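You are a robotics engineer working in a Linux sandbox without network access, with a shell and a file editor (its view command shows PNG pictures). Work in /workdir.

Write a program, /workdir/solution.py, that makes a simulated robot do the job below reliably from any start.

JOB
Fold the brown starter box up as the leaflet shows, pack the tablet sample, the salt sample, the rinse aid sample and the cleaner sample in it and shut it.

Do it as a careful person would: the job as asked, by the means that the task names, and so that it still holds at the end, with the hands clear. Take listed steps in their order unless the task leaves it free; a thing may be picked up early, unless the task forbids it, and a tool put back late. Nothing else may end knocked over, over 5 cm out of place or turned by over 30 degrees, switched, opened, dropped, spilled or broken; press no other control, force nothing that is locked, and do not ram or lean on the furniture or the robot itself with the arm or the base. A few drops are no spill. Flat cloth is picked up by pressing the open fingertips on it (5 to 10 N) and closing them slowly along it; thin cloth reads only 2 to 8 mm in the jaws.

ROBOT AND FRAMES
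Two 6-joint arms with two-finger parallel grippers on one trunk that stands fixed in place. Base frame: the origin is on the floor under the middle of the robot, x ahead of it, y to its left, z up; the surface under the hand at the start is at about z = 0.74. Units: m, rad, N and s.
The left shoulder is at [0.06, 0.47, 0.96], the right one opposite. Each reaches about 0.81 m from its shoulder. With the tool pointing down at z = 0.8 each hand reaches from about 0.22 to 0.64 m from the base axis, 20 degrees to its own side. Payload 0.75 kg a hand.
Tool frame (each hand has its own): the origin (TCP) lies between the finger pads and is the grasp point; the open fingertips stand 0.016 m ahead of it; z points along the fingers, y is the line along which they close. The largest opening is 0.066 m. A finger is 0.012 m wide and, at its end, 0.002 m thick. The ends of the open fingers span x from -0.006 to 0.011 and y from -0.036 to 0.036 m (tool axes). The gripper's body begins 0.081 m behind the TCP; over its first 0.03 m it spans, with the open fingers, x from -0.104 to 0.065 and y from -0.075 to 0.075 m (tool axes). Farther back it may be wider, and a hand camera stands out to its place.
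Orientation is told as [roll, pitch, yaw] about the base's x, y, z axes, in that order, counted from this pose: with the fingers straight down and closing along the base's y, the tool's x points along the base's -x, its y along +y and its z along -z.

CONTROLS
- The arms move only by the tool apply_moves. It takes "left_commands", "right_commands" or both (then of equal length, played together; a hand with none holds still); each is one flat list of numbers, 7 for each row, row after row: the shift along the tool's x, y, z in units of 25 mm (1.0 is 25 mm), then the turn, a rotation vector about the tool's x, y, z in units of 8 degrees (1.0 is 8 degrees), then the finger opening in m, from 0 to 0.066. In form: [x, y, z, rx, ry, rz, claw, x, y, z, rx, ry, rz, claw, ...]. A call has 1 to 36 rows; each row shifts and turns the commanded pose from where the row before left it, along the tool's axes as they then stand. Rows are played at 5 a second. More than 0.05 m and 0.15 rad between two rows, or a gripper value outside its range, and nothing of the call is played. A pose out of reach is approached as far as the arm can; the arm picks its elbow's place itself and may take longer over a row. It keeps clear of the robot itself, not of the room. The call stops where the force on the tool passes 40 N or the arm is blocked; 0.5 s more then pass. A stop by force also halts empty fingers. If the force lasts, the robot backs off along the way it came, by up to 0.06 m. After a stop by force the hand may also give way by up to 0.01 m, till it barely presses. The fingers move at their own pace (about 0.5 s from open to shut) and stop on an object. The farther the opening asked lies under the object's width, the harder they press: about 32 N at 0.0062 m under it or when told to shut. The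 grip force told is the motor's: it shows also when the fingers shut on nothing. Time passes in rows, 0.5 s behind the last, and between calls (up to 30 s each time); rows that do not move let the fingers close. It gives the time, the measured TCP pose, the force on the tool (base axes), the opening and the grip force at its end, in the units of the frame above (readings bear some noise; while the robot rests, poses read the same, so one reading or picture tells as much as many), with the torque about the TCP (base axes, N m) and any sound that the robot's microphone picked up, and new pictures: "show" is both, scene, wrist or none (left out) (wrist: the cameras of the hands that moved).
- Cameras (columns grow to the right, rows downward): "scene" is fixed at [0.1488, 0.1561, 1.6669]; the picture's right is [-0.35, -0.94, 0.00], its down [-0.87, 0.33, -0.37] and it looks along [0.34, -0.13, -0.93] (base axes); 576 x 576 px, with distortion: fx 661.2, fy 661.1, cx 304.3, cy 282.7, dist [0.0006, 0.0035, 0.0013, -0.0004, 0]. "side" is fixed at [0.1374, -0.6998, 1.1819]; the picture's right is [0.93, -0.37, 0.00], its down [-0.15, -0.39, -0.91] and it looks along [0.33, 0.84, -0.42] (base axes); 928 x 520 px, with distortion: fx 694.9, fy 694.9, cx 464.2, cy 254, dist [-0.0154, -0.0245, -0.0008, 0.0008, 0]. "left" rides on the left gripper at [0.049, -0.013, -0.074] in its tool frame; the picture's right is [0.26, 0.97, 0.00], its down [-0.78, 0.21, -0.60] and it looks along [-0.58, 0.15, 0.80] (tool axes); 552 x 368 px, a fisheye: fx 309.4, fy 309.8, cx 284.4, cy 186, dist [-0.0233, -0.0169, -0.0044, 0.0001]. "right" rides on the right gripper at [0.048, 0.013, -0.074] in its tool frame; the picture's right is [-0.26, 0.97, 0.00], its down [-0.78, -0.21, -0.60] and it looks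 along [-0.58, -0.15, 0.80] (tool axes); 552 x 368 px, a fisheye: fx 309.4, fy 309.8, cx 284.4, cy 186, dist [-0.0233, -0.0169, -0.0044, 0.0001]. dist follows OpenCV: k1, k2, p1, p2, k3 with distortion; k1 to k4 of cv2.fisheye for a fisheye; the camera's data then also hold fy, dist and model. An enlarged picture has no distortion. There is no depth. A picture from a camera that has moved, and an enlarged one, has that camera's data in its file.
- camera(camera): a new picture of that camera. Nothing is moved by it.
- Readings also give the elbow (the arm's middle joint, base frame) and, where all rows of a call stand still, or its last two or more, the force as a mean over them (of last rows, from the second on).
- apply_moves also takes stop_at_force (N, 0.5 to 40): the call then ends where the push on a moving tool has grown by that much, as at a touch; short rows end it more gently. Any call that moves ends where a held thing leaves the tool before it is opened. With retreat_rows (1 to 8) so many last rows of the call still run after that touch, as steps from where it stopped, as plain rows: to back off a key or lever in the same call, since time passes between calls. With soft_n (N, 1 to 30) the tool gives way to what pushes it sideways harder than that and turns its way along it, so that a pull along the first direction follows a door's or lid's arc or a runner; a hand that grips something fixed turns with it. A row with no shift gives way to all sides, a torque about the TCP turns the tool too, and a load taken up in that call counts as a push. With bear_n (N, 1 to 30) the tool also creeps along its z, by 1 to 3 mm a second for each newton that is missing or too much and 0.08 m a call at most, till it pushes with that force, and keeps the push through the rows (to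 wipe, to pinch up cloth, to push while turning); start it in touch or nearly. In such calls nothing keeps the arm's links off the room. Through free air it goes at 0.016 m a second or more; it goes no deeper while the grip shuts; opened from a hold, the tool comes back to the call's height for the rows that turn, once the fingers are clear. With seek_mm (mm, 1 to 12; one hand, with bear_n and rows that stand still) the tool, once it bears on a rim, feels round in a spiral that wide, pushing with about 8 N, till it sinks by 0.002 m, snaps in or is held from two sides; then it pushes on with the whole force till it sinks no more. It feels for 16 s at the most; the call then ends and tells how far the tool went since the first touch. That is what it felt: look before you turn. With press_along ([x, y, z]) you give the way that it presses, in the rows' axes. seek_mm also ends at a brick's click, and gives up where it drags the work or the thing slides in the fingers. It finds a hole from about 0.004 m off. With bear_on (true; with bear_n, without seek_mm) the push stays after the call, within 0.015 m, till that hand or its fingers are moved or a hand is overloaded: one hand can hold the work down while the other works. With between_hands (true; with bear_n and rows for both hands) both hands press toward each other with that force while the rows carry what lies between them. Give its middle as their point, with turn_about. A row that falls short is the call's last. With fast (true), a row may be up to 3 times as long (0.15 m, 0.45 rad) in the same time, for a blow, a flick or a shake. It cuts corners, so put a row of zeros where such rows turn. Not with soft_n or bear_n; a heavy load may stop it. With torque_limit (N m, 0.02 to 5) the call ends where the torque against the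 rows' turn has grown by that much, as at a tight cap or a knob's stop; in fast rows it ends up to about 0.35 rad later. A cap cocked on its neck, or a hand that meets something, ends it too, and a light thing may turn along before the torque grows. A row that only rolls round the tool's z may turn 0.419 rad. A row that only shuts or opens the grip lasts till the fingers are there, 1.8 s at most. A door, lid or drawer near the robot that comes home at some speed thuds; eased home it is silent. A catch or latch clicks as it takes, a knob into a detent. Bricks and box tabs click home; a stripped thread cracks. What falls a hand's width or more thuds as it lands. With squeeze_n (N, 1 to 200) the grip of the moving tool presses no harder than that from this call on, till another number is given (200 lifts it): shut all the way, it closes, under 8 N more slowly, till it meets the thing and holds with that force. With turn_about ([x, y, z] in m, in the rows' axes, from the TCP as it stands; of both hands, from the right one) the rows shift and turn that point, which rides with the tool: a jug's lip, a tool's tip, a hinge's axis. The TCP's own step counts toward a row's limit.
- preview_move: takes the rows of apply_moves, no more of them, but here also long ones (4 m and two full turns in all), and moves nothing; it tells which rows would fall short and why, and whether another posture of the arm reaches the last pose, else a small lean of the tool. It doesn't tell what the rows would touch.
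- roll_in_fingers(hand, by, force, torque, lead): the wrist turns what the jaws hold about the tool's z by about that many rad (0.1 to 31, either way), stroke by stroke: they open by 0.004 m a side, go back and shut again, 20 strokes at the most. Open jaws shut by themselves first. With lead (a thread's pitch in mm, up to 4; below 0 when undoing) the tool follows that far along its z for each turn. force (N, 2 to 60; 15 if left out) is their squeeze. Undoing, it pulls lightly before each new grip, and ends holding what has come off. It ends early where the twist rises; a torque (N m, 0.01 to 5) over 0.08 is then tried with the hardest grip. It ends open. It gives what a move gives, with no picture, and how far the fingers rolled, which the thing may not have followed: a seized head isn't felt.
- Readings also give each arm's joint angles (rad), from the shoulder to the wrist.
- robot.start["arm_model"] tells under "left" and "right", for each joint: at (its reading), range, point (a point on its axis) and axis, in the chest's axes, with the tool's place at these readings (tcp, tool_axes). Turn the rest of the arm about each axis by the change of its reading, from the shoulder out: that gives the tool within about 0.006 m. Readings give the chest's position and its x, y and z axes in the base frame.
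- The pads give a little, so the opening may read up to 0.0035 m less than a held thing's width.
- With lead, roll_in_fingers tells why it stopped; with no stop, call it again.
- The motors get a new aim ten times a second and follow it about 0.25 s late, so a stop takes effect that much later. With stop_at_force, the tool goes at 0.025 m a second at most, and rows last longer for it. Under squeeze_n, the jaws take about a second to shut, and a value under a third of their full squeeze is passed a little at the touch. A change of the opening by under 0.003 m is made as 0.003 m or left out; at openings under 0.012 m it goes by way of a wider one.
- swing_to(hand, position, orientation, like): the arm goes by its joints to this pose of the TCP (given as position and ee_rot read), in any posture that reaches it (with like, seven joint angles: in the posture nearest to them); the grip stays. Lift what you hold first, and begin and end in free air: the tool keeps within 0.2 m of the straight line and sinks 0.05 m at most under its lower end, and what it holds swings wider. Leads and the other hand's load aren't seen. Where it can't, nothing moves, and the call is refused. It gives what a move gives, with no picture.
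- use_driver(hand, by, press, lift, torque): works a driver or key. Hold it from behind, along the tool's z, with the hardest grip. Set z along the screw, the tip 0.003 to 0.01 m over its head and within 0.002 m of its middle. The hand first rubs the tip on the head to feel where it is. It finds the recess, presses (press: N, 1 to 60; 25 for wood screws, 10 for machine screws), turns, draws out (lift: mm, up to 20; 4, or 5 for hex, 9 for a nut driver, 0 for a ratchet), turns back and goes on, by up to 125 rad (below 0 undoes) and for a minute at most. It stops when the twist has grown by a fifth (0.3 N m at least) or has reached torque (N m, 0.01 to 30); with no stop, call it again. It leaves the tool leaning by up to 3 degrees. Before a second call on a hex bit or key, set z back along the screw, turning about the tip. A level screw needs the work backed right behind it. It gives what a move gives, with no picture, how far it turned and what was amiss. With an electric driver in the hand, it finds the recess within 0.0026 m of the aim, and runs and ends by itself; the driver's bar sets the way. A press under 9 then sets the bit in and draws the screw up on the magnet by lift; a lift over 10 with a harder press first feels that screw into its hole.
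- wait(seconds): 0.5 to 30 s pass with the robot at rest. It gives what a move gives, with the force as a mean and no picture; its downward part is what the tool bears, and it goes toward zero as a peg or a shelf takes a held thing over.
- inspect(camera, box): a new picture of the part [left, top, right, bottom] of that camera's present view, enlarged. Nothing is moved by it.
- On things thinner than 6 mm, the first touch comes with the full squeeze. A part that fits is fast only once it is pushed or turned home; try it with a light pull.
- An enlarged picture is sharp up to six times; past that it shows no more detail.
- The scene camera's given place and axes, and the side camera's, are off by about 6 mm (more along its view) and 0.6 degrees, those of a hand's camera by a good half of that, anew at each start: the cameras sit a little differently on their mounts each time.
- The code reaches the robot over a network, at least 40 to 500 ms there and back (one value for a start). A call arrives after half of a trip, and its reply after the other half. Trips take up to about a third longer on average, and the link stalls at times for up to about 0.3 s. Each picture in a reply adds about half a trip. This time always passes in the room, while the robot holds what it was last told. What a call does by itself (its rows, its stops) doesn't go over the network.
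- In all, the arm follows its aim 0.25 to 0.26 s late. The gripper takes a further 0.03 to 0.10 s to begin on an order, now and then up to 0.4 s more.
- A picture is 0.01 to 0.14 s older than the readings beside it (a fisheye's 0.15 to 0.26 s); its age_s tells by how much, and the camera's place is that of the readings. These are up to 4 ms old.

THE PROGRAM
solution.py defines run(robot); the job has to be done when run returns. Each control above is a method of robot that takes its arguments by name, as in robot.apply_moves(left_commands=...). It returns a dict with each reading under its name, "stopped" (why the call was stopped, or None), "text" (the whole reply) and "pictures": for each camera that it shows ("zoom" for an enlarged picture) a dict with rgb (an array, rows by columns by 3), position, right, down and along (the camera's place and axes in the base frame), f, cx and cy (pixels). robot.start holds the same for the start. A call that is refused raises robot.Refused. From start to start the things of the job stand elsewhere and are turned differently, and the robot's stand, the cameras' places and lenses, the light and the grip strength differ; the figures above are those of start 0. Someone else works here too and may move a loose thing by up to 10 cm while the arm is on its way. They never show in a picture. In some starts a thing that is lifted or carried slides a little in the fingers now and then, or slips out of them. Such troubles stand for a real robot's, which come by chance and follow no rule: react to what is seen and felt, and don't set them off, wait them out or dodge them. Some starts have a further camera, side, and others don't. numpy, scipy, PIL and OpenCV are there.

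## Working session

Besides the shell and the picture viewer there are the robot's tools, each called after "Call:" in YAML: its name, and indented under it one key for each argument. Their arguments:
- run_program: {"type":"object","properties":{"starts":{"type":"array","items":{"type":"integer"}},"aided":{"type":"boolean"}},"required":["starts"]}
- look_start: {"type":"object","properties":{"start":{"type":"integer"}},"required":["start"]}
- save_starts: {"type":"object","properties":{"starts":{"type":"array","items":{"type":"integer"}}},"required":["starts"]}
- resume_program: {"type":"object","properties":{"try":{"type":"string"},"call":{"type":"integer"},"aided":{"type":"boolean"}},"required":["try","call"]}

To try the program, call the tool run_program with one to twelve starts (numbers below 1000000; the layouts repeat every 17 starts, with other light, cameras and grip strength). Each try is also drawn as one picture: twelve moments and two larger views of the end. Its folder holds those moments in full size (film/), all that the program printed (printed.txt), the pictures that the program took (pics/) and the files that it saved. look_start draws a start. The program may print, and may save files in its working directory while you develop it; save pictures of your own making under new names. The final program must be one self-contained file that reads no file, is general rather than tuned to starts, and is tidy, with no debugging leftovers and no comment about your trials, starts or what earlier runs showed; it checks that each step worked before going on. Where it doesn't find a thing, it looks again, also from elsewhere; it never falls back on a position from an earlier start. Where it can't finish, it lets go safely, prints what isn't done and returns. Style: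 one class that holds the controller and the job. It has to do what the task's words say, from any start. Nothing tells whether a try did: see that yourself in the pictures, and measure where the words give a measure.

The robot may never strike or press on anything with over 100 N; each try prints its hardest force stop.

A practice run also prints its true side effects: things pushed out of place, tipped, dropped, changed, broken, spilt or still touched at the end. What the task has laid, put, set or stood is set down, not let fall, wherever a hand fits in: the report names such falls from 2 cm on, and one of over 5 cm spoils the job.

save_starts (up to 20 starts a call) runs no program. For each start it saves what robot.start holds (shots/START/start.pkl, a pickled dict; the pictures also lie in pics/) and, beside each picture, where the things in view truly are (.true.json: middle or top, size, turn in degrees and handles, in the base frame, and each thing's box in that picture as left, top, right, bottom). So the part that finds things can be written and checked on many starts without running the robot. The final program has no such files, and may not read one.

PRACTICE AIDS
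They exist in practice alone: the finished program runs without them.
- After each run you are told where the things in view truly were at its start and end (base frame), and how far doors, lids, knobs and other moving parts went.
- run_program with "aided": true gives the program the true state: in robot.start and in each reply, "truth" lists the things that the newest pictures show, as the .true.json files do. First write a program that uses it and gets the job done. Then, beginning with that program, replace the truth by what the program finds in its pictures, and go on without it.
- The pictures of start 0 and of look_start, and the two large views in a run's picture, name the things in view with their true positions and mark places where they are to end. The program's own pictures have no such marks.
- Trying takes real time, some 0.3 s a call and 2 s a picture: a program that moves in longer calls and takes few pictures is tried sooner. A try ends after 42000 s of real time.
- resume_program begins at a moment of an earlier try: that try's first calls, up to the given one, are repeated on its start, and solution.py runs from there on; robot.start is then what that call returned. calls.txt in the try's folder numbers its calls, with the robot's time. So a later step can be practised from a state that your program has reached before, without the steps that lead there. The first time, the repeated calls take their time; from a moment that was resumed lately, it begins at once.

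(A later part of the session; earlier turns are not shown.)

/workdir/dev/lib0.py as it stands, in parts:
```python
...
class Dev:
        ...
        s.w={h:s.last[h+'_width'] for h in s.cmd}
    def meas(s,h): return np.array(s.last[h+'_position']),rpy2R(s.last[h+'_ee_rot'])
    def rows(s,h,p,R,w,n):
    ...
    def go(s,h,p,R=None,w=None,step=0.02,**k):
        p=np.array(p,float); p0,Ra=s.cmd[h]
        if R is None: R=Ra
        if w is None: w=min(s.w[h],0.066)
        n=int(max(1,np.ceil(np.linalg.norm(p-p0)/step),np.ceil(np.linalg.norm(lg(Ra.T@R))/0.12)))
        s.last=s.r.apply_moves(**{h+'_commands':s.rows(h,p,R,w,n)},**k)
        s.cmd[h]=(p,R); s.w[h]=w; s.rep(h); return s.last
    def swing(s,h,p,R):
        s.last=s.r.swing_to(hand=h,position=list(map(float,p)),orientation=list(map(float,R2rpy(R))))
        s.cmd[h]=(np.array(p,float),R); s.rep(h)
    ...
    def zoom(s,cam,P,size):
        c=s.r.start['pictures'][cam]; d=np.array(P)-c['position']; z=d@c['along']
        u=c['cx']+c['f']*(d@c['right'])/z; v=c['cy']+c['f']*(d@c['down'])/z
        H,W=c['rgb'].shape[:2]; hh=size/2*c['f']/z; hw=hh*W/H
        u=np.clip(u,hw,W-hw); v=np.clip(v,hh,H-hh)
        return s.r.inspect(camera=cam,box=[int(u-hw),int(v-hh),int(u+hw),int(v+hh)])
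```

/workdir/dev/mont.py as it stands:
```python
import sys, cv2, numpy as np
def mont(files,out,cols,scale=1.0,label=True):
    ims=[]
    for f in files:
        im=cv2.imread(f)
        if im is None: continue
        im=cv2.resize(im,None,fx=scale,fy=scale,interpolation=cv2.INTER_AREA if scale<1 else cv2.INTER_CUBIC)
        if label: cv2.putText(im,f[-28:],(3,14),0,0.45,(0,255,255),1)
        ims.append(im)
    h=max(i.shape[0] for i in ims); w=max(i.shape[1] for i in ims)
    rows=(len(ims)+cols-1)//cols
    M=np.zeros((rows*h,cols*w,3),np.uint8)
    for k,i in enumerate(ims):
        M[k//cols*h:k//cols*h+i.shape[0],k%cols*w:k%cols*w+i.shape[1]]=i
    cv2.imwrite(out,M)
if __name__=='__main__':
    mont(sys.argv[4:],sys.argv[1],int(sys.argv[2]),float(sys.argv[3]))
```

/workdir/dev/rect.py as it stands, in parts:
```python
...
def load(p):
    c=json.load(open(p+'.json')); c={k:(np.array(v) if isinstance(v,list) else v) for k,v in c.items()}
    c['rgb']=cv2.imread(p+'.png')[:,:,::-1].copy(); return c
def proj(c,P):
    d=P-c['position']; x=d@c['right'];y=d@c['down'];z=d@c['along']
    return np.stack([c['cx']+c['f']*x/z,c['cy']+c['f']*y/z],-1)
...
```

View /workdir/view/a.png

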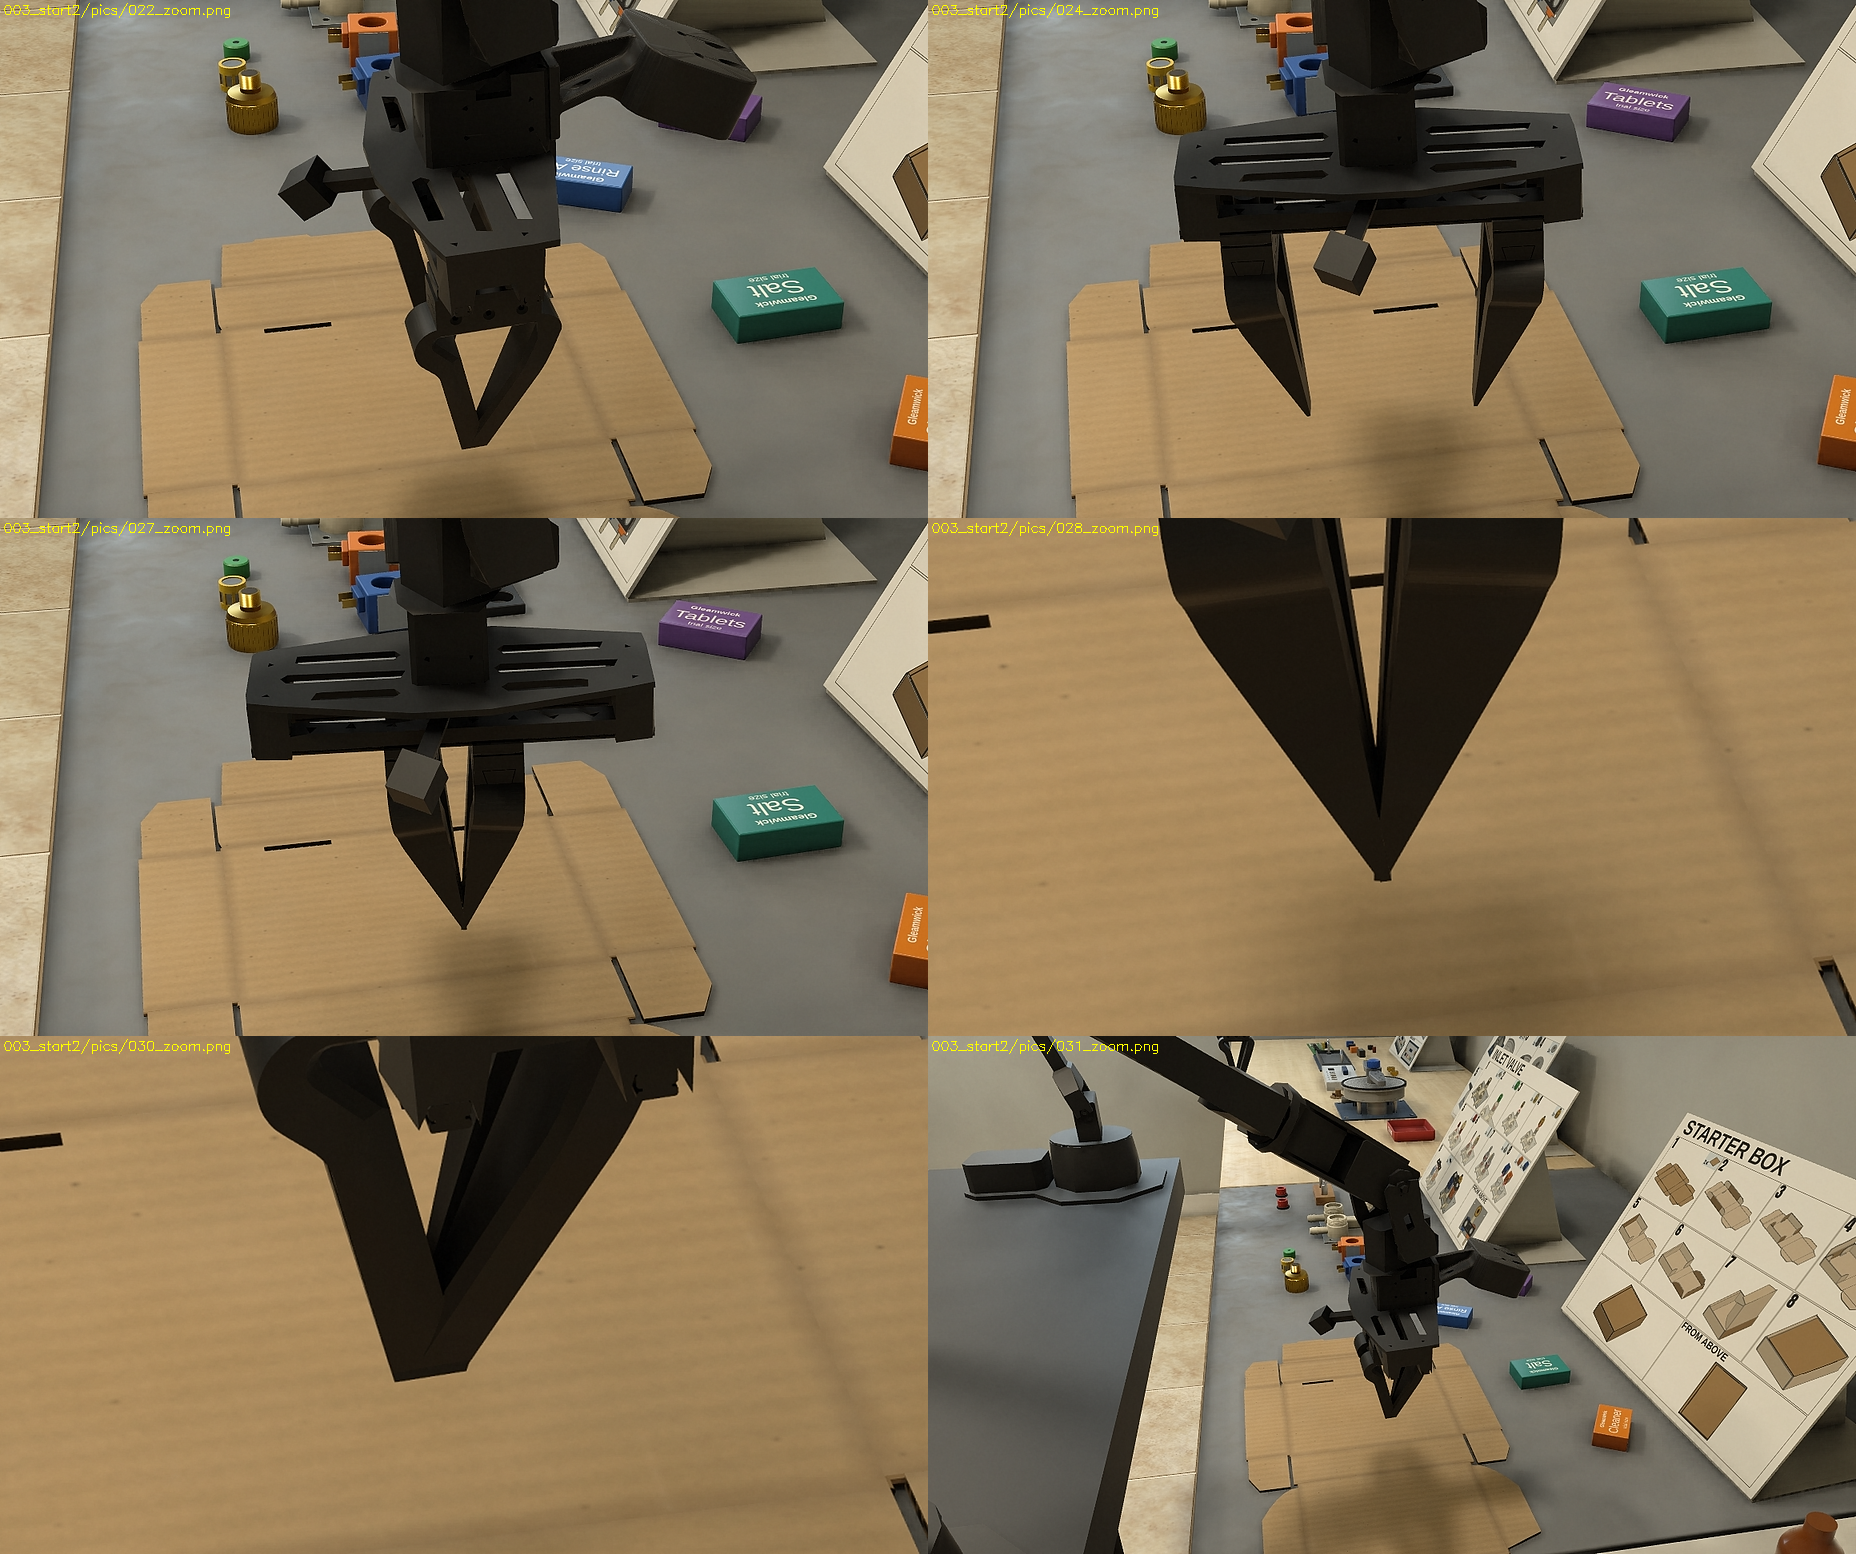

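View /workdir/view/b.png

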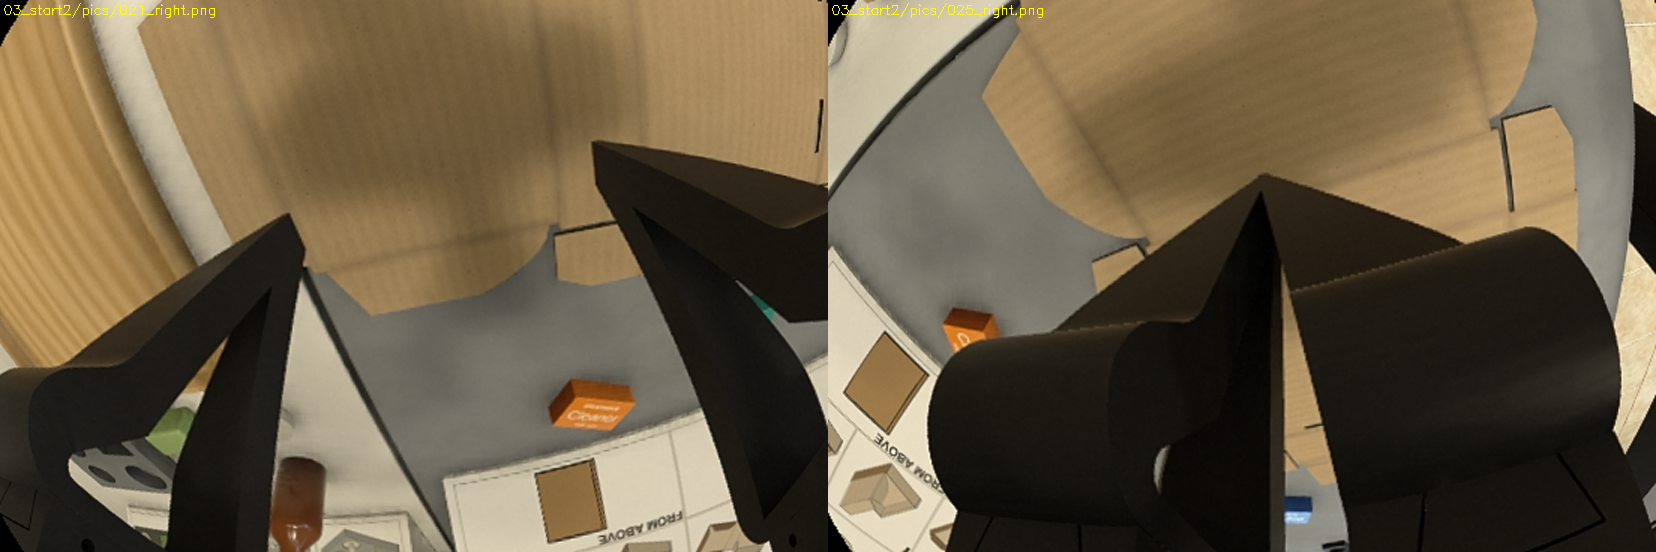

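View /workdir/runs/003_start2/film.png

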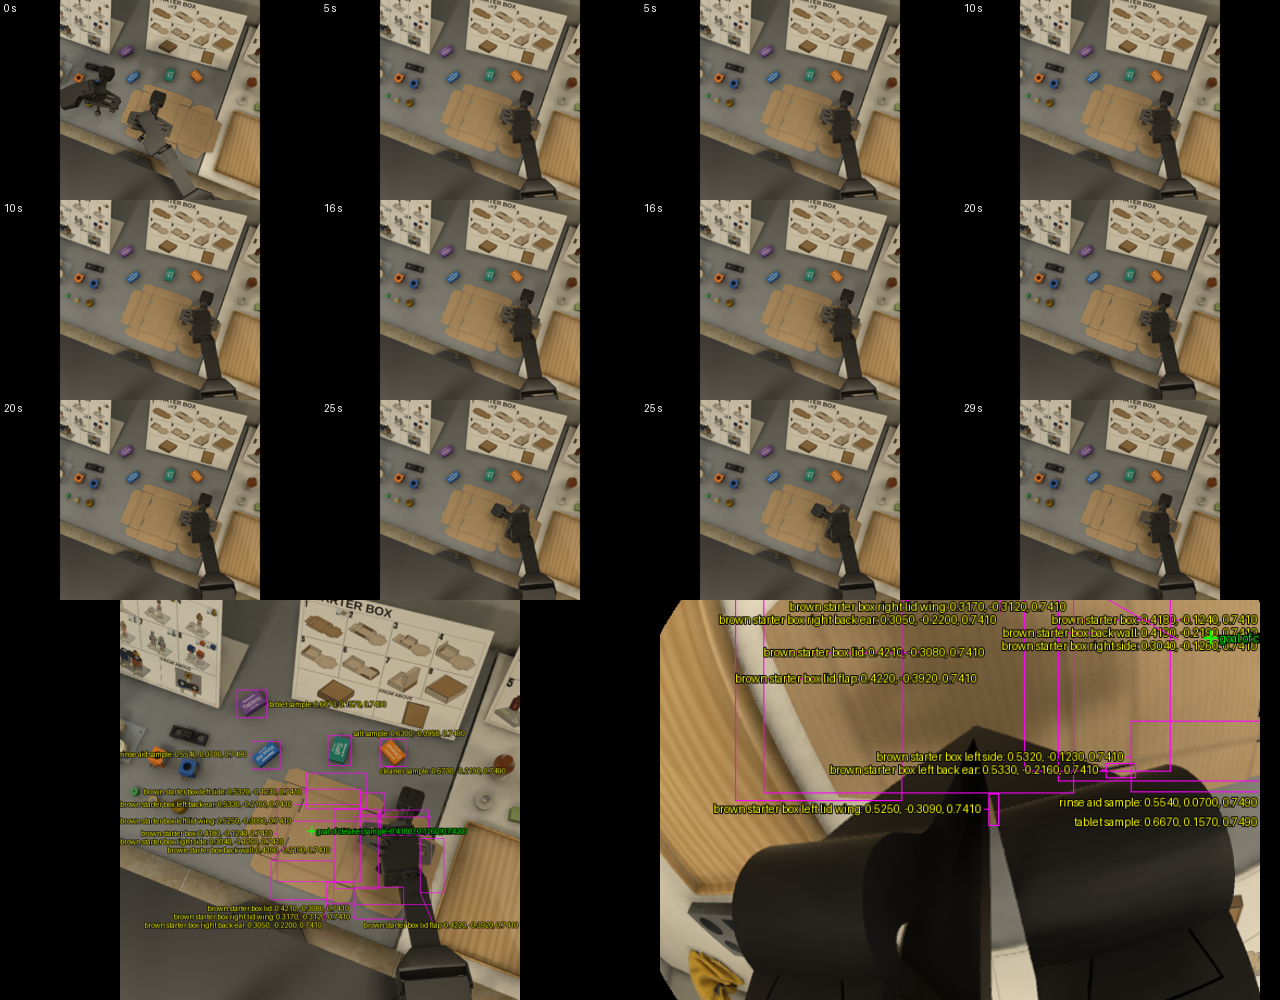

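```bash
cd /workdir; python3 dev/mont.py view/a.png 3 0.66 shots/{1,2,5,9,11,16}/pics/000_side.png; ls -l --time-style=full-iso runs/003_start2 runs/003_start2/pics | head -20
```

```text
runs/003_start2:
total 992
-rw-r--r-- 1 agent agent    551 1970-01-01 00:00:00.000000000 +0000 calls.txt
drwxr-xr-x 2 agent agent   4096 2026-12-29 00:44:31.107692662 +0000 film
-rw-r--r-- 1 agent agent 993185 1970-01-01 00:00:00.000000000 +0000 film.png
drwxr-xr-x 2 agent agent   4096 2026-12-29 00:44:26.630866053 +0000 pics
-rw-r--r-- 1 agent agent   2896 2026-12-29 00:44:25.207913332 +0000 printed.txt
-rw-r--r-- 1 agent agent   2901 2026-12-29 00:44:04.758442040 +0000 solution.py

runs/003_start2/pics:
total 5996
-rw-r--r-- 1 agent agent    274 1970-01-01 00:00:00.000000000 +0000 000_left.json
-rw-r--r-- 1 agent agent 293546 1970-01-01 00:00:00.000000000 +0000 000_left.png
-rw-r--r-- 1 agent agent    279 1970-01-01 00:00:00.000000000 +0000 000_right.json
-rw-r--r-- 1 agent agent 267699 1970-01-01 00:00:00.000000000 +0000 000_right.png
-rw-r--r-- 1 agent agent    275 1970-01-01 00:00:00.000000000 +0000 000_scene.json
-rw-r--r-- 1 agent agent 434309 1970-01-01 00:00:00.000000000 +0000 000_scene.png
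-rw-r--r-- 1 agent agent    278 1970-01-01 00:00:00.000000000 +0000 000_side.json
-rw-r--r-- 1 agent agent 646655 1970-01-01 00:00:00.000000000 +0000 000_side.png
-rw-r--r-- 1 agent agent    277 1970-01-01 00:00:00.000000000 +0000 021_right.json
```

View /workdir/view/a.png

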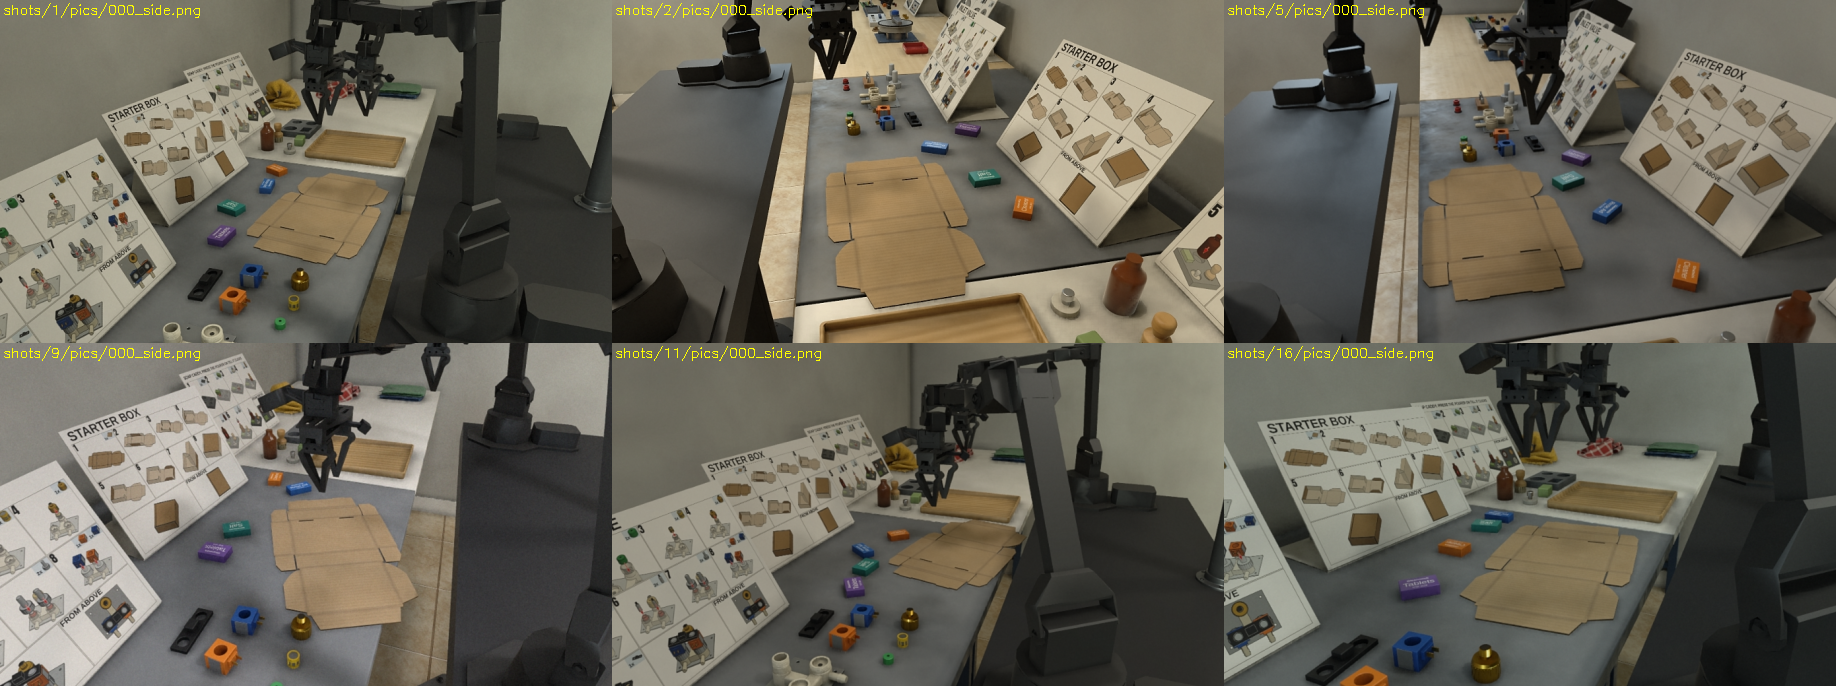

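```bash
cd /workdir; cat > dev/kin.py <<'E'
import numpy as np
from scipy.spatial.transform import Rotation as Rot
SH={'left':np.array([0.06,0.47,0.96]),'right':np.array([0.06,-0.47,0.96])}
def Rx(a): c,s=np.cos(a),np.sin(a); return np.array([[1,0,0],[0,c,-s],[0,s,c]])
def Ry(a): c,s=np.cos(a),np.sin(a); return np.array([[c,0,s],[0,1,0],[-s,0,c]])
def Rz(a): c,s=np.cos(a),np.sin(a); return np.array([[c,-s,0],[s,c,0],[0,0,1]])
RT=np.array([[0,0,1.],[0,1,0],[-1,0,0]])
def q6(h,j):
    j=np.array(j); q=j[[0,1,3,4,5,6]].copy()
    if h=='left': q[[0,3,5]]*=-1
    return q
def fk(h,q):
    R=Rz(q[0])@Ry(q[1]); e=SH[h]+R@[0.06,0,0.3]
    R=R@Ry(q[2]-np.pi/2); w=e+R@[0.3,0,0]
    R=R@Rx(q[3])@Ry(q[4])@Rx(q[5])
    return w+R@[0.1998,0,0],R@RT,e,w
def ik(h,p,R):
    w=p-0.1998*R[:,2]-SH[h]; q0=np.arctan2(w[1],w[0]); r=np.hypot(w[0],w[1]); d=np.hypot(r,w[2]); a=np.hypot(.06,.3)
    if d>a+0.3: return None
    el=np.arctan2(w[2],r)+np.arccos((a*a+d*d-0.09)/(2*a*d))
    q1=np.arctan2(.3,.06)-el
    q2=np.pi-np.arccos((a*a+0.09-d*d)/(2*a*.3))+np.pi/2-np.arctan2(.3,.06)
    M=(Rz(q0)@Ry(q1+q2-np.pi/2)).T@R@RT.T
    q4=np.arccos(np.clip(M[0,0],-1,1)); q3=np.arctan2(M[1,0],-M[2,0]); q5=np.arctan2(M[0,1],M[0,2])
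    return np.array([q0,q1,q2,q3,q4,q5]),d
def tool(az,tilt,roll=0):
    return Rz(np.radians(az))@Ry(-np.radians(tilt))@np.diag([-1.,1,-1])@Rz(np.radians(roll))
E
cat > dev/t.py <<'E'
import sys; sys.path.insert(0,'dev')
from kin import *; from rect import *; import pickle
np.set_printoptions(precision=4,suppress=True)
for s in (0,5):
  d=pickle.load(open(f'shots/{s}/start.pkl','rb'))
  for h in SH:
    q=q6(h,d[h+'_joint angles']); p,R,e,w=fk(h,q); print(p-d[h+'_position'],Rot.from_matrix(R@np.diag([-1,1,-1])).as_euler('xyz')-d[h+'_ee_rot'],e-d[h+'_elbow'],ik(h,p,R)[0]-q)
ims=[]
for s in range(17):
    d=pickle.load(open(f'shots/{s}/start.pkl','rb')); c=d['pictures']['scene']
    X,Y=np.meshgrid(np.arange(0.85,0.1,-0.0025),np.arange(0.55,-0.55,-0.0025),indexing='ij')
    uv=proj(c,np.stack([X,Y,X*0+0.74],-1)).astype(np.float32)
    im=cv2.convertScaleAbs(cv2.remap(c['rgb'][:,:,::-1],uv[...,0],uv[...,1],cv2.INTER_LINEAR),alpha=1.3)
    for x in np.arange(0.2,0.85,0.1):
        for y in np.arange(-0.5,0.55,0.1): cv2.circle(im,(int((0.55-y)/0.0025),int((0.85-x)/0.0025)),1,(0,0,255) if abs(y)<.01 or abs(x-.4)<.01 else (0,255,0),-1)
    cv2.putText(im,str(s),(5,20),0,0.7,(0,255,255),2); ims.append(im)
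ims+=[ims[0]*0]*3
cv2.imwrite('view/a.png',np.vstack([np.hstack(ims[i:i+4]) for i in range(0,20,4)]))
E
python3 dev/t.py
```

```text
[ 0.0004 -0.0002  0.    ] [-0.0004  0.001   0.0014] [ 0.0002  0.0004 -0.0005] [ 0.  0. -0. -0.  0. -0.]
[0.0002 0.0002 0.0002] [ 0.0007  0.0009 -0.0001] [0.0002 0.0005 0.    ] [ 0.  0. -0.  0.  0.  0.]
[ 0.0005 -0.0006 -0.0001] [-0.0008 -0.0006 -0.0019] [ 0.      0.     -0.0003] [ 0.  0.  0. -0. -0.  0.]
[ 0.0003  0.0001 -0.    ] [-0.0001  0.0017  0.002 ] [ 0.0004 -0.0001 -0.    ] [-0. -0.  0. -0. -0.  0.]
```

View /workdir/view/a.png

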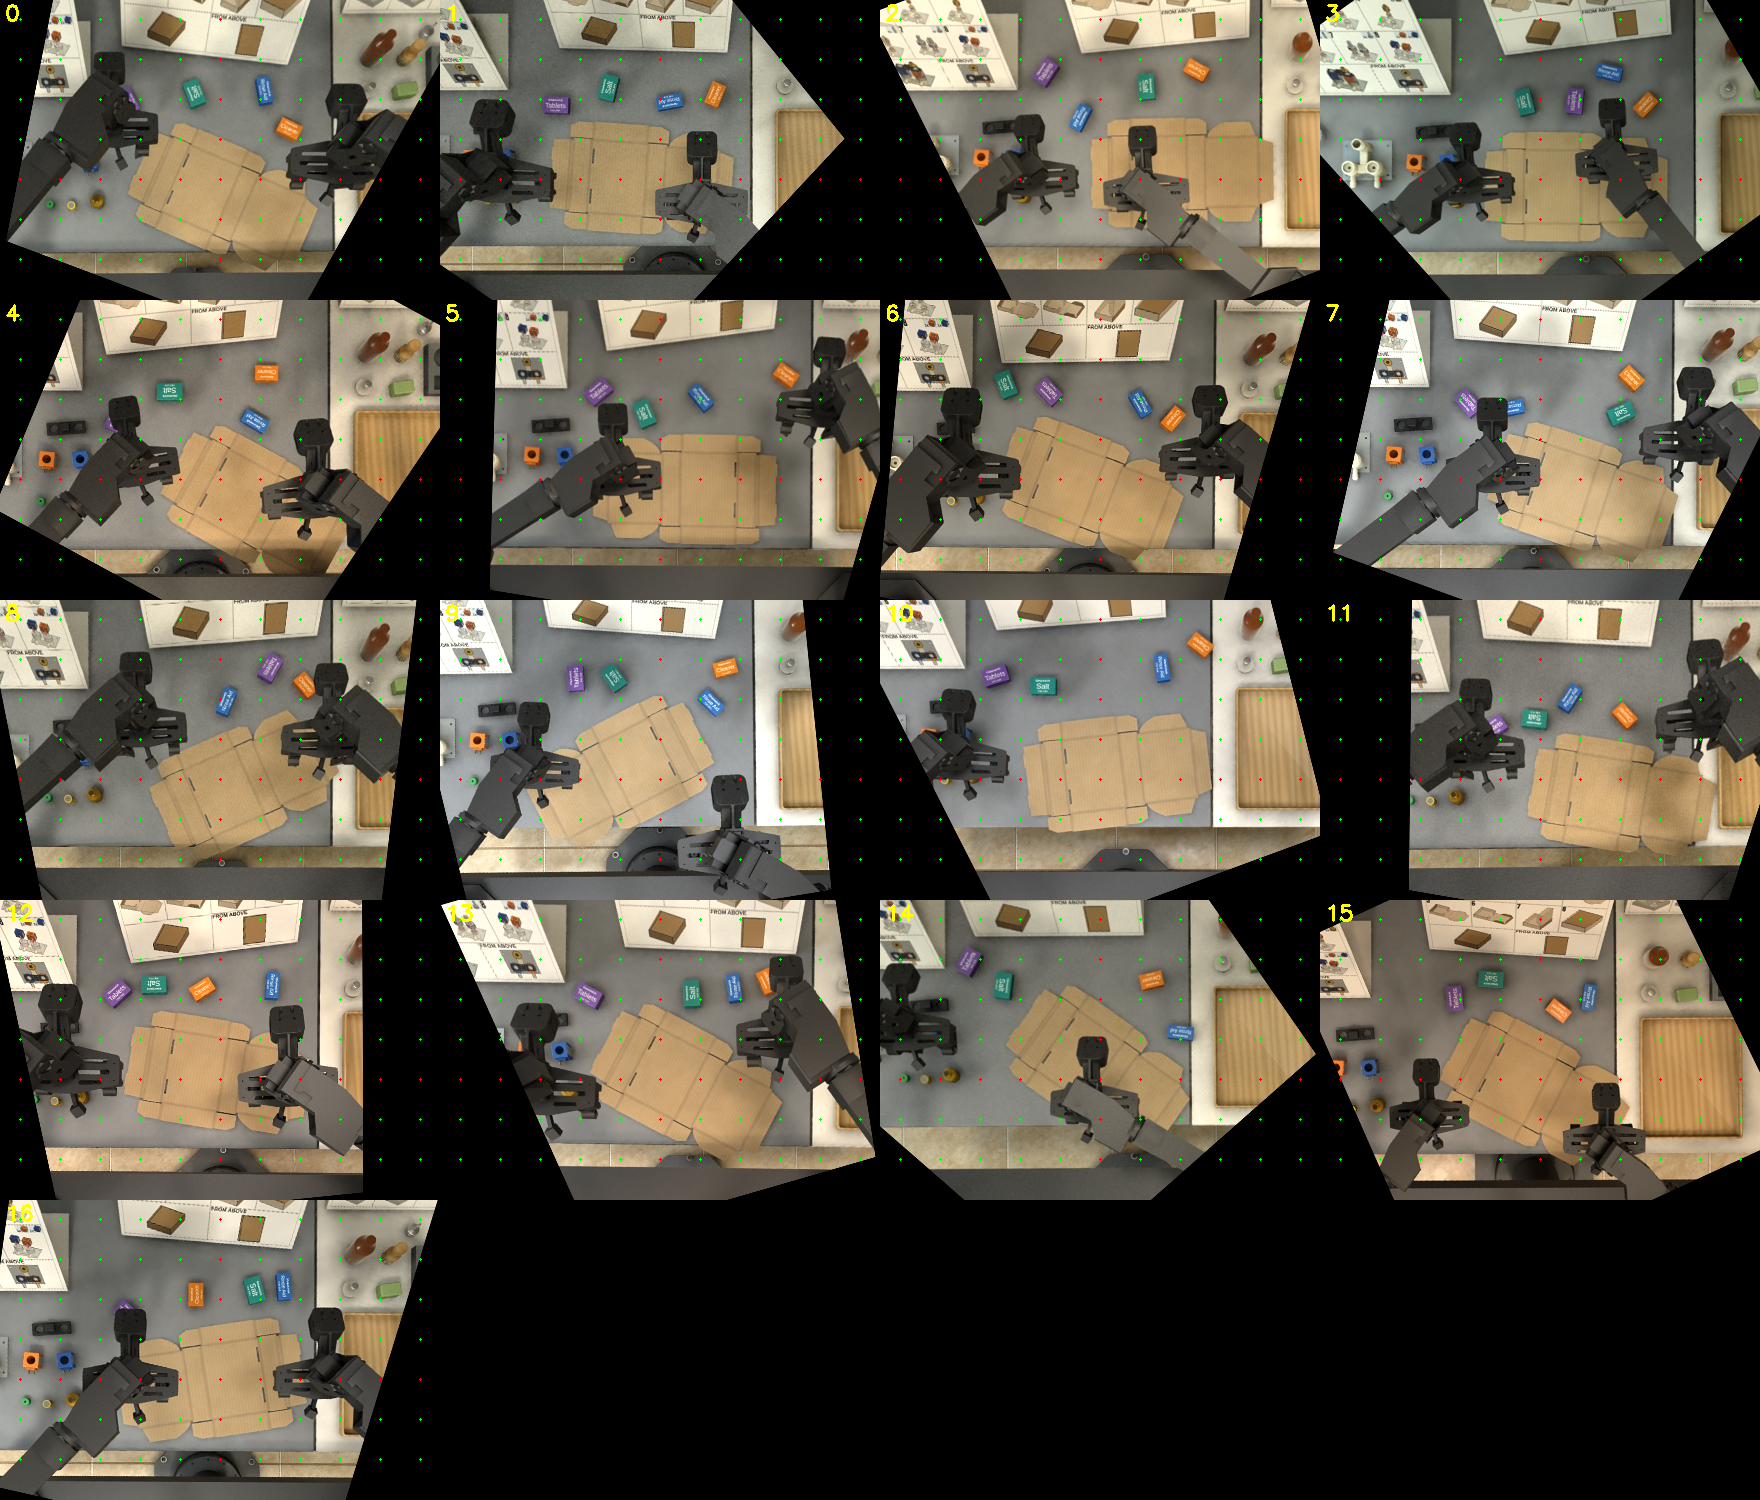

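```bash
cd /workdir; cat > dev/lib1.py <<'E'
def truth(r):
    t=r.get('truth') or []
    if isinstance(t,dict): t=t['things']
    return {x['name'].replace('brown starter ','').replace('box ',''):x for x in t}
class Dev(Dev):
    def boxframe(s):
        b=s.T['box']; s.B=(np.array([*b['centre'][:2],0.74]),Rz(np.radians(b['yaw']))); s.yaw=b['yaw']
    def W(s,x,y,z): return s.B[0]+s.B[1]@np.array([x,y,z])/1000
    def tip(s,h,p,R,w=None,f=0,**k):
        w=s.w[h] if w is None else w; w=min(w,0.066)
        return s.go(h,np.array(p)-R@[0.002,f*w/2,0.016],R,w,**k)
    def tipnow(s,h,f=0):
        p,R=s.meas(h); return p+R@[0.002,f*s.last[h+'_width']/2,0.016]
    def state(s,cam='scene',P=None,size=0.3):
        r=s.zoom(cam,s.W(0,60,0) if P is None else P,size); t=truth(r); s.T.update(t)
        print('   STATE',{k:v['now'] for k,v in t.items() if 'now' in v and abs(v['now'])>0.5},[t['box'][k] for k in('centre','yaw','tilt')] if 'box' in t else '')
E
cat dev/lib0.py dev/kin.py dev/lib1.py > solution.py; cat >> solution.py <<'E'
def run(robot):
    d=Dev(robot); d.T=truth(robot.start); d.boxframe()
    RL=tool(-70,35,0); RR=tool(d.yaw-90,50,90)
    f=1 if RR[2,1]<0 else -1
    print(ik('right',d.W(0,290,20),RR),ik('left',d.W(0,190,10),RL))
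    d.swing('right',d.W(0,320,90),RR)
    d.swing('left',d.W(0,170,90),RL)
    d.tip('left',d.W(0,190,25),RL,w=0)
    for z in (10,5,0,-5,-10): d.tip('left',d.W(0,190,z),RL)
    d.tip('right',d.W(0,305,25),RR,f=f)
    for z in (10,5,0,-5,-8): d.tip('right',d.W(0,305,z),RR,f=f)
    d.state('side',d.W(0,270,10),0.15)
    for y in (295,290,285,280,275,270):
        d.tip('right',d.W(0,y,-8),RR,f=f); d.state('side',d.W(0,270,10),0.15)
    for y,z in ((270,0),(268,5),(265,10),(260,15),(255,20),(245,25),(235,25),(270,30)):
        d.tip('right',d.W(0,y,z),RR,f=f); d.state('side',d.W(0,270,10),0.15)
E
```

```text
(no output)
```

Call:
run_program:
  starts: [1]
  aided: true

```text
start 1: the program ran to its end; ended at 43 s after 43 calls; force stops 1, the hardest at 44 N; side effects: starter box lid is still touched; picture: runs/004_start1/film.png
truly, at the start (base frame, m): brown starter box middle [0.405, 0.105, 0.741], turned 176.0 degrees; tablet sample middle [0.585, 0.256, 0.749], turned -92.0 degrees; brown starter box inside top [0.404, 0.104, 0.743], turned 176.0 degrees; salt sample middle [0.627, 0.126, 0.749], turned -14.0 degrees; rinse aid sample middle [0.592, -0.025, 0.749], turned 100.0 degrees; cleaner sample middle [0.61, -0.139, 0.749], turned -23.0 degrees; brown starter box right lid wing middle [0.287, -0.073, 0.741], turned to 0.0 degrees (shut 90.0, open 0.0); brown starter box lid middle [0.391, -0.078, 0.741], turned to 0.0 degrees (shut 90.0, open 0.0); brown starter box lid flap middle [0.385, -0.162, 0.741], turned to 0.0 degrees (shut 90.0, open 0.0); brown starter box back wall middle [0.398, 0.011, 0.741], turned to -0.0 degrees (shut 90.0, open 0.0); brown starter box right back ear middle [0.284, 0.02, 0.741], turned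 to 0.0 degrees (shut 90.0, open 0.0); brown starter box left lid wing middle [0.495, -0.088, 0.741], turned to 0.0 degrees (shut 90.0, open 0.0); brown starter box front wall middle [0.411, 0.199, 0.741], turned to -0.0 degrees (shut 90.0, open 0.0); brown starter box wall top middle [0.413, 0.225, 0.741], turned to -0.0 degrees (shut 90.0, open 0.0); brown starter box right front ear middle [0.298, 0.21, 0.741], turned to -0.0 degrees (shut 90.0, open 0.0); brown starter box inner wall middle [0.415, 0.25, 0.741], turned to 0.0 degrees (shut 90.0, open 0.0)
truly, at the end (base frame, m): brown starter box middle [0.418, 0.111, 0.742], turned 175.0 degrees; tablet sample middle [0.585, 0.256, 0.749], turned -92.0 degrees; brown starter box inside top [0.418, 0.11, 0.743], turned 175.0 degrees; salt sample middle [0.627, 0.126, 0.749], turned -14.0 degrees; rinse aid sample middle [0.592, -0.025, 0.749], turned 100.0 degrees; cleaner sample middle [0.61, -0.139, 0.749], turned -23.0 degrees; brown starter box lid middle [0.401, -0.071, 0.741], turned to 0.0 degrees (shut 90.0, open 0.0); brown starter box lid flap middle [0.393, -0.155, 0.742], turned to 0.0 degrees (shut 90.0, open 0.0); brown starter box right lid wing middle [0.297, -0.064, 0.742], turned to 0.0 degrees (shut 90.0, open 0.0); brown starter box back wall middle [0.409, 0.017, 0.741], turned to -0.0 degrees (shut 90.0, open 0.0); brown starter box left lid wing middle [0.504, -0.084, 0.742], turned to 0.0 degrees (shut 90.0, open 0.0); brown starter box right back ear middle [0.296, 0.029, 0.742], turned to 0.0 degrees (shut 90.0, open 0.0); brown starter box left back ear middle [0.523, 0.007, 0.742], turned to 0.0 degrees (shut 90.0, open 0.0); brown starter box right side middle [0.305, 0.122, 0.742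], turned to 0.0 degrees (shut 90.0, open 0.0); brown starter box left side middle [0.532, 0.1, 0.742], turned to 0.0 degrees (shut 90.0, open 0.0); bamboo tray middle [0.423, -0.413, 0.751], turned -90.0 degrees
truly, parts that move: brown starter box right lid wing turns from 90 (shut) to 0 (open) degrees: 0 at the start, 0 to 0 on the way, 0 at the end; brown starter box lid turns from 90 (shut) to 0 (open) degrees: 0 at the start, 0 to 0 on the way, 0 at the end; brown starter box lid flap turns from 90 (shut) to 0 (open) degrees: 0 at the start, 0 to 0 on the way, 0 at the end; brown starter box back wall turns from 90 (shut) to 0 (open) degrees: -0 at the start, -0 to -0 on the way, -0 at the end; brown starter box right back ear turns from 90 (shut) to 0 (open) degrees: 0 at the start, 0 to 0 on the way, 0 at the end; brown starter box left lid wing turns from 90 (shut) to 0 (open) degrees: 0 at the start, 0 to 0 on the way, 0 at the end; brown starter box front wall turns from 90 (shut) to 0 (open) degrees: -0 at the start, -0 to -0 on the way, -0 at the end; brown starter box wall top turns from 90 (shut) to 0 (open) degrees: -0 at the start, -0 to -0 on the way, -0 at the end
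ow 1 (right hand): the force on the tool passed its limit at 44 N (the readings are from after the stop); the commanded pose is now the measured one
t18.8 right cmd [ 0.3863 -0.1905  0.7676] err [-3.1 -3.2 15. ] [ 0.8  2.4 -1.3] F [-4.3, -3.3, 9.4] w 0.0651 
   STATE {} [[0.41, 0.094, 0.742], 176.0, 0]
t20.4 right cmd [ 0.387  -0.1805  0.7676] err [ -1.8 -12.2  15.3] [ 0.8  2.9 -2.2] F [-10.4, -11.7, 12.8] w 0.0651 
   STATE {} [[0.41, 0.094, 0.742], 176.0, 0]
t22.2 right cmd [ 0.3874 -0.1755  0.7676] err [  1.1 -12.8  15.4] [ 0.7  2.2 -2.3] F [-9.3, -10.3, 15.4] w 0.0654 
   STATE {} [[0.41, 0.094, 0.742], 176.0, 0]
t23.9 right cmd [ 0.3877 -0.1705  0.7676] err [  2.9 -14.2  15.4] [ 0.7  2.1 -2.5] F [-9.9, -14.7, 16.1] w 0.0654 
   STATE {} [[0.41, 0.094, 0.742], 176.0, 0]
t25.7 right cmd [ 0.3881 -0.1655  0.7676] err [  3.7 -14.9  15.4] [ 0.6  1.8 -2.5] F [-8.6, -10.1, 12.3] w 0.0657 
   STATE {} [[0.411, 0.095, 0.742], 176.0, 0]
t27.4 right cmd [ 0.3884 -0.1605  0.7676] err [-2.3 -6.1 15.5] [ 0.8  1.4 -1. ] F [-6.8, -4.0, 7.8] w 0.0657 
   STATE {} [[0.417, 0.106, 0.741], 175.0, 0]
t29.0 right cmd [ 0.3888 -0.1555  0.7676] err [-1.3 -6.2 15.4] [ 0.7  1.4 -1. ] F [-6.8, -5.2, 8.5] w 0.0657 
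   STATE {} [[0.418, 0.111, 0.741], 175.0, 0]
t30.7 right cmd [ 0.3888 -0.1555  0.7756] err [-3.5 -5.6  7.2] [ 0.5  2.3 -1. ] F [2.6, 0.0, -4.7] w 0.0654 
   STATE {} [[0.418, 0.111, 0.742], 175.0, 0]
t32.3 right cmd [ 0.3889 -0.1536  0.7806] err [-5.4 -6.4  3. ] [ 0.   2.8 -0.9] F [2.9, 1.2, -7.9] w 0.066 
   STATE {} [[0.418, 0.111, 0.742], 175.0, 0]
t33.9 right cmd [ 0.3891 -0.1506  0.7856] err [-6.3 -7.8  1.8] [-0.1  3.1 -1. ] F [-0.2, 0.1, -9.1] w 0.066 
   STATE {} [[0.418, 0.111, 0.742], 175.0, 0]
t35.6 right cmd [ 0.3895 -0.1456  0.7906] err [-6.3 -7.9  2.2] [-0.1  3.1 -1. ] F [-0.4, -1.6, -7.8] w 0.066 
   STATE {} [[0.418, 0.111, 0.742], 175.0, 0]
t37.2 right cmd [ 0.3898 -0.1406  0.7956] err [-6.1 -7.2  1.3] [-0.1  3.1 -0.9] F [-0.3, -0.4, -8.2] w 0.066 
   STATE {} [[0.418, 0.111, 0.742], 175.0, 0]
t38.9 right cmd [ 0.3905 -0.1306  0.8006] err [-6.4 -7.8  1.2] [-0.3  3.1 -0.9] F [-0.2, -0.6, -8.6] w 0.066 
   STATE {} [[0.418, 0.111, 0.742], 175.0, 0]
t40.6 right cmd [ 0.3912 -0.1206  0.8006] err [-5.7 -7.7  5.6] [-0.1  2.4 -0.6] F [-2.6, -2.4, -2.4] w 0.066 
   STATE {} [[0.418, 0.111, 0.742], 175.0, 0]
t42.5 right cmd [ 0.3888 -0.1555  0.8056] err [-1.8 -4.5  4.6] [-0.1  2.4 -1.3] F [8.7, 4.9, -8.1] w 0.066 
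   STATE {} [[0.418, 0.111, 0.742], 175.0, 0]
```

```bash
cd /workdir; R=$(ls -d runs/* | tail -1); cat $R/printed.txt | cut -c1-220; python3 dev/mont.py view/a.png 4 0.5 $R/pics/*zoom.png
```

```text
(array([ 0.4006,  0.6361,  2.1135,  1.6807,  0.7573, -1.0522]), np.float64(0.3485293761699179)) (array([-0.9911,  0.9802,  1.1672, -0.3304,  0.4161,  0.4939]), np.float64(0.5361022547322638))
t2.6 right cmd [ 0.3827 -0.2142  0.83  ] err [-1.3  1.  -0.7] [0.  0.1 0.5] F [2.5, -0.3, 4.8] w 0.066 
t4.9 left cmd [ 0.3931 -0.0646  0.83  ] err [ -3.7   5.6 -10.7] [ 1.4  0.9 -0. ] F [-6.2, 10.0, 3.2] w 0.066 
t6.4 left cmd [ 0.3892 -0.0775  0.7793] err [ -2.5   6.9 -10.4] [1.4 1.  0.1] F [-6.6, 9.8, 5.3] w 0.0 
t7.5 left cmd [ 0.3892 -0.0775  0.7643] err [-1.7  5.3 -5.5] [0.8 0.6 0.1] F [-6.3, 9.0, 7.7] w 0.0 
t8.6 left cmd [ 0.3892 -0.0775  0.7593] err [-0.3  3.1 -0.9] [0.3 0.4 0.2] F [-5.5, 7.5, 11.0] w 0.0 
t9.7 left cmd [ 0.3892 -0.0775  0.7543] err [0.9 1.2 3.9] [-0.1  0.   0.2] F [-7.0, 11.6, 14.5] w 0.0 
t10.8 left cmd [ 0.3892 -0.0775  0.7493] err [ 2.6 -1.4  9. ] [-0.7 -0.2  0.3] F [-7.2, 10.5, 17.1] w 0.0 
t11.9 left cmd [ 0.3892 -0.0775  0.7443] err [ 3.7 -3.3 13.8] [-1.2 -0.5  0.4] F [-4.9, 7.9, 19.0] w 0.0 
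t13.2 right cmd [ 0.3863 -0.1905  0.8006] err [-5.5 -2.9 -3.8] [-0.3  1.   0.1] F [-6.8, -3.7, 5.1] w 0.066 
t14.3 right cmd [ 0.3863 -0.1905  0.7856] err [-4.6 -2.9 -3.1] [-0.4  0.9  0.1] F [-9.1, -5.4, 9.2] w 0.0657 
t15.4 right cmd [ 0.3863 -0.1905  0.7806] err [-3.8 -3.2  1.5] [ 0.   1.4 -0.5] F [-12.8, -10.3, 21.7] w 0.0645 
t16.5 right cmd [ 0.3863 -0.1905  0.7756] err [-3.2 -3.6  6.2] [ 0.4  1.8 -0.9] F [-17.9, -16.6, 33.2] w 0.0639 
t17.7 right cmd [ 0.3863 -0.1905  0.7706] err [-3.  -3.3 11.9] [ 0.8  2.3 -1.4] F [-0.5, -1.6, 3.8] w 0.0651 stopped in row 1 (right hand): the force on the tool passed its limit at 44 N (the readings are from after the 
t18.8 right cmd [ 0.3863 -0.1905  0.7676] err [-3.1 -3.2 15. ] [ 0.8  2.4 -1.3] F [-4.3, -3.3, 9.4] w 0.0651 
   STATE {} [[0.41, 0.094, 0.742], 176.0, 0]
t20.4 right cmd [ 0.387  -0.1805  0.7676] err [ -1.8 -12.2  15.3] [ 0.8  2.9 -2.2] F [-10.4, -11.7, 12.8] w 0.0651 
   STATE {} [[0.41, 0.094, 0.742], 176.0, 0]
t22.2 right cmd [ 0.3874 -0.1755  0.7676] err [  1.1 -12.8  15.4] [ 0.7  2.2 -2.3] F [-9.3, -10.3, 15.4] w 0.0654 
   STATE {} [[0.41, 0.094, 0.742], 176.0, 0]
t23.9 right cmd [ 0.3877 -0.1705  0.7676] err [  2.9 -14.2  15.4] [ 0.7  2.1 -2.5] F [-9.9, -14.7, 16.1] w 0.0654 
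   STATE {} [[0.41, 0.094, 0.742], 176.0, 0]
t25.7 right cmd [ 0.3881 -0.1655  0.7676] err [  3.7 -14.9  15.4] [ 0.6  1.8 -2.5] F [-8.6, -10.1, 12.3] w 0.0657 
   STATE {} [[0.411, 0.095, 0.742], 176.0, 0]
t27.4 right cmd [ 0.3884 -0.1605  0.7676] err [-2.3 -6.1 15.5] [ 0.8  1.4 -1. ] F [-6.8, -4.0, 7.8] w 0.0657 
   STATE {} [[0.417, 0.106, 0.741], 175.0, 0]
t29.0 right cmd [ 0.3888 -0.1555  0.7676] err [-1.3 -6.2 15.4] [ 0.7  1.4 -1. ] F [-6.8, -5.2, 8.5] w 0.0657 
   STATE {} [[0.418, 0.111, 0.741], 175.0, 0]
t30.7 right cmd [ 0.3888 -0.1555  0.7756] err [-3.5 -5.6  7.2] [ 0.5  2.3 -1. ] F [2.6, 0.0, -4.7] w 0.0654 
   STATE {} [[0.418, 0.111, 0.742], 175.0, 0]
t32.3 right cmd [ 0.3889 -0.1536  0.7806] err [-5.4 -6.4  3. ] [ 0.   2.8 -0.9] F [2.9, 1.2, -7.9] w 0.066 
   STATE {} [[0.418, 0.111, 0.742], 175.0, 0]
t33.9 right cmd [ 0.3891 -0.1506  0.7856] err [-6.3 -7.8  1.8] [-0.1  3.1 -1. ] F [-0.2, 0.1, -9.1] w 0.066 
   STATE {} [[0.418, 0.111, 0.742], 175.0, 0]
t35.6 right cmd [ 0.3895 -0.1456  0.7906] err [-6.3 -7.9  2.2] [-0.1  3.1 -1. ] F [-0.4, -1.6, -7.8] w 0.066 
   STATE {} [[0.418, 0.111, 0.742], 175.0, 0]
t37.2 right cmd [ 0.3898 -0.1406  0.7956] err [-6.1 -7.2  1.3] [-0.1  3.1 -0.9] F [-0.3, -0.4, -8.2] w 0.066 
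   STATE {} [[0.418, 0.111, 0.742], 175.0, 0]
t38.9 right cmd [ 0.3905 -0.1306  0.8006] err [-6.4 -7.8  1.2] [-0.3  3.1 -0.9] F [-0.2, -0.6, -8.6] w 0.066 
   STATE {} [[0.418, 0.111, 0.742], 175.0, 0]
t40.6 right cmd [ 0.3912 -0.1206  0.8006] err [-5.7 -7.7  5.6] [-0.1  2.4 -0.6] F [-2.6, -2.4, -2.4] w 0.066 
   STATE {} [[0.418, 0.111, 0.742], 175.0, 0]
t42.5 right cmd [ 0.3888 -0.1555  0.8056] err [-1.8 -4.5  4.6] [-0.1  2.4 -1.3] F [8.7, 4.9, -8.1] w 0.066 
   STATE {} [[0.418, 0.111, 0.742], 175.0, 0]
```

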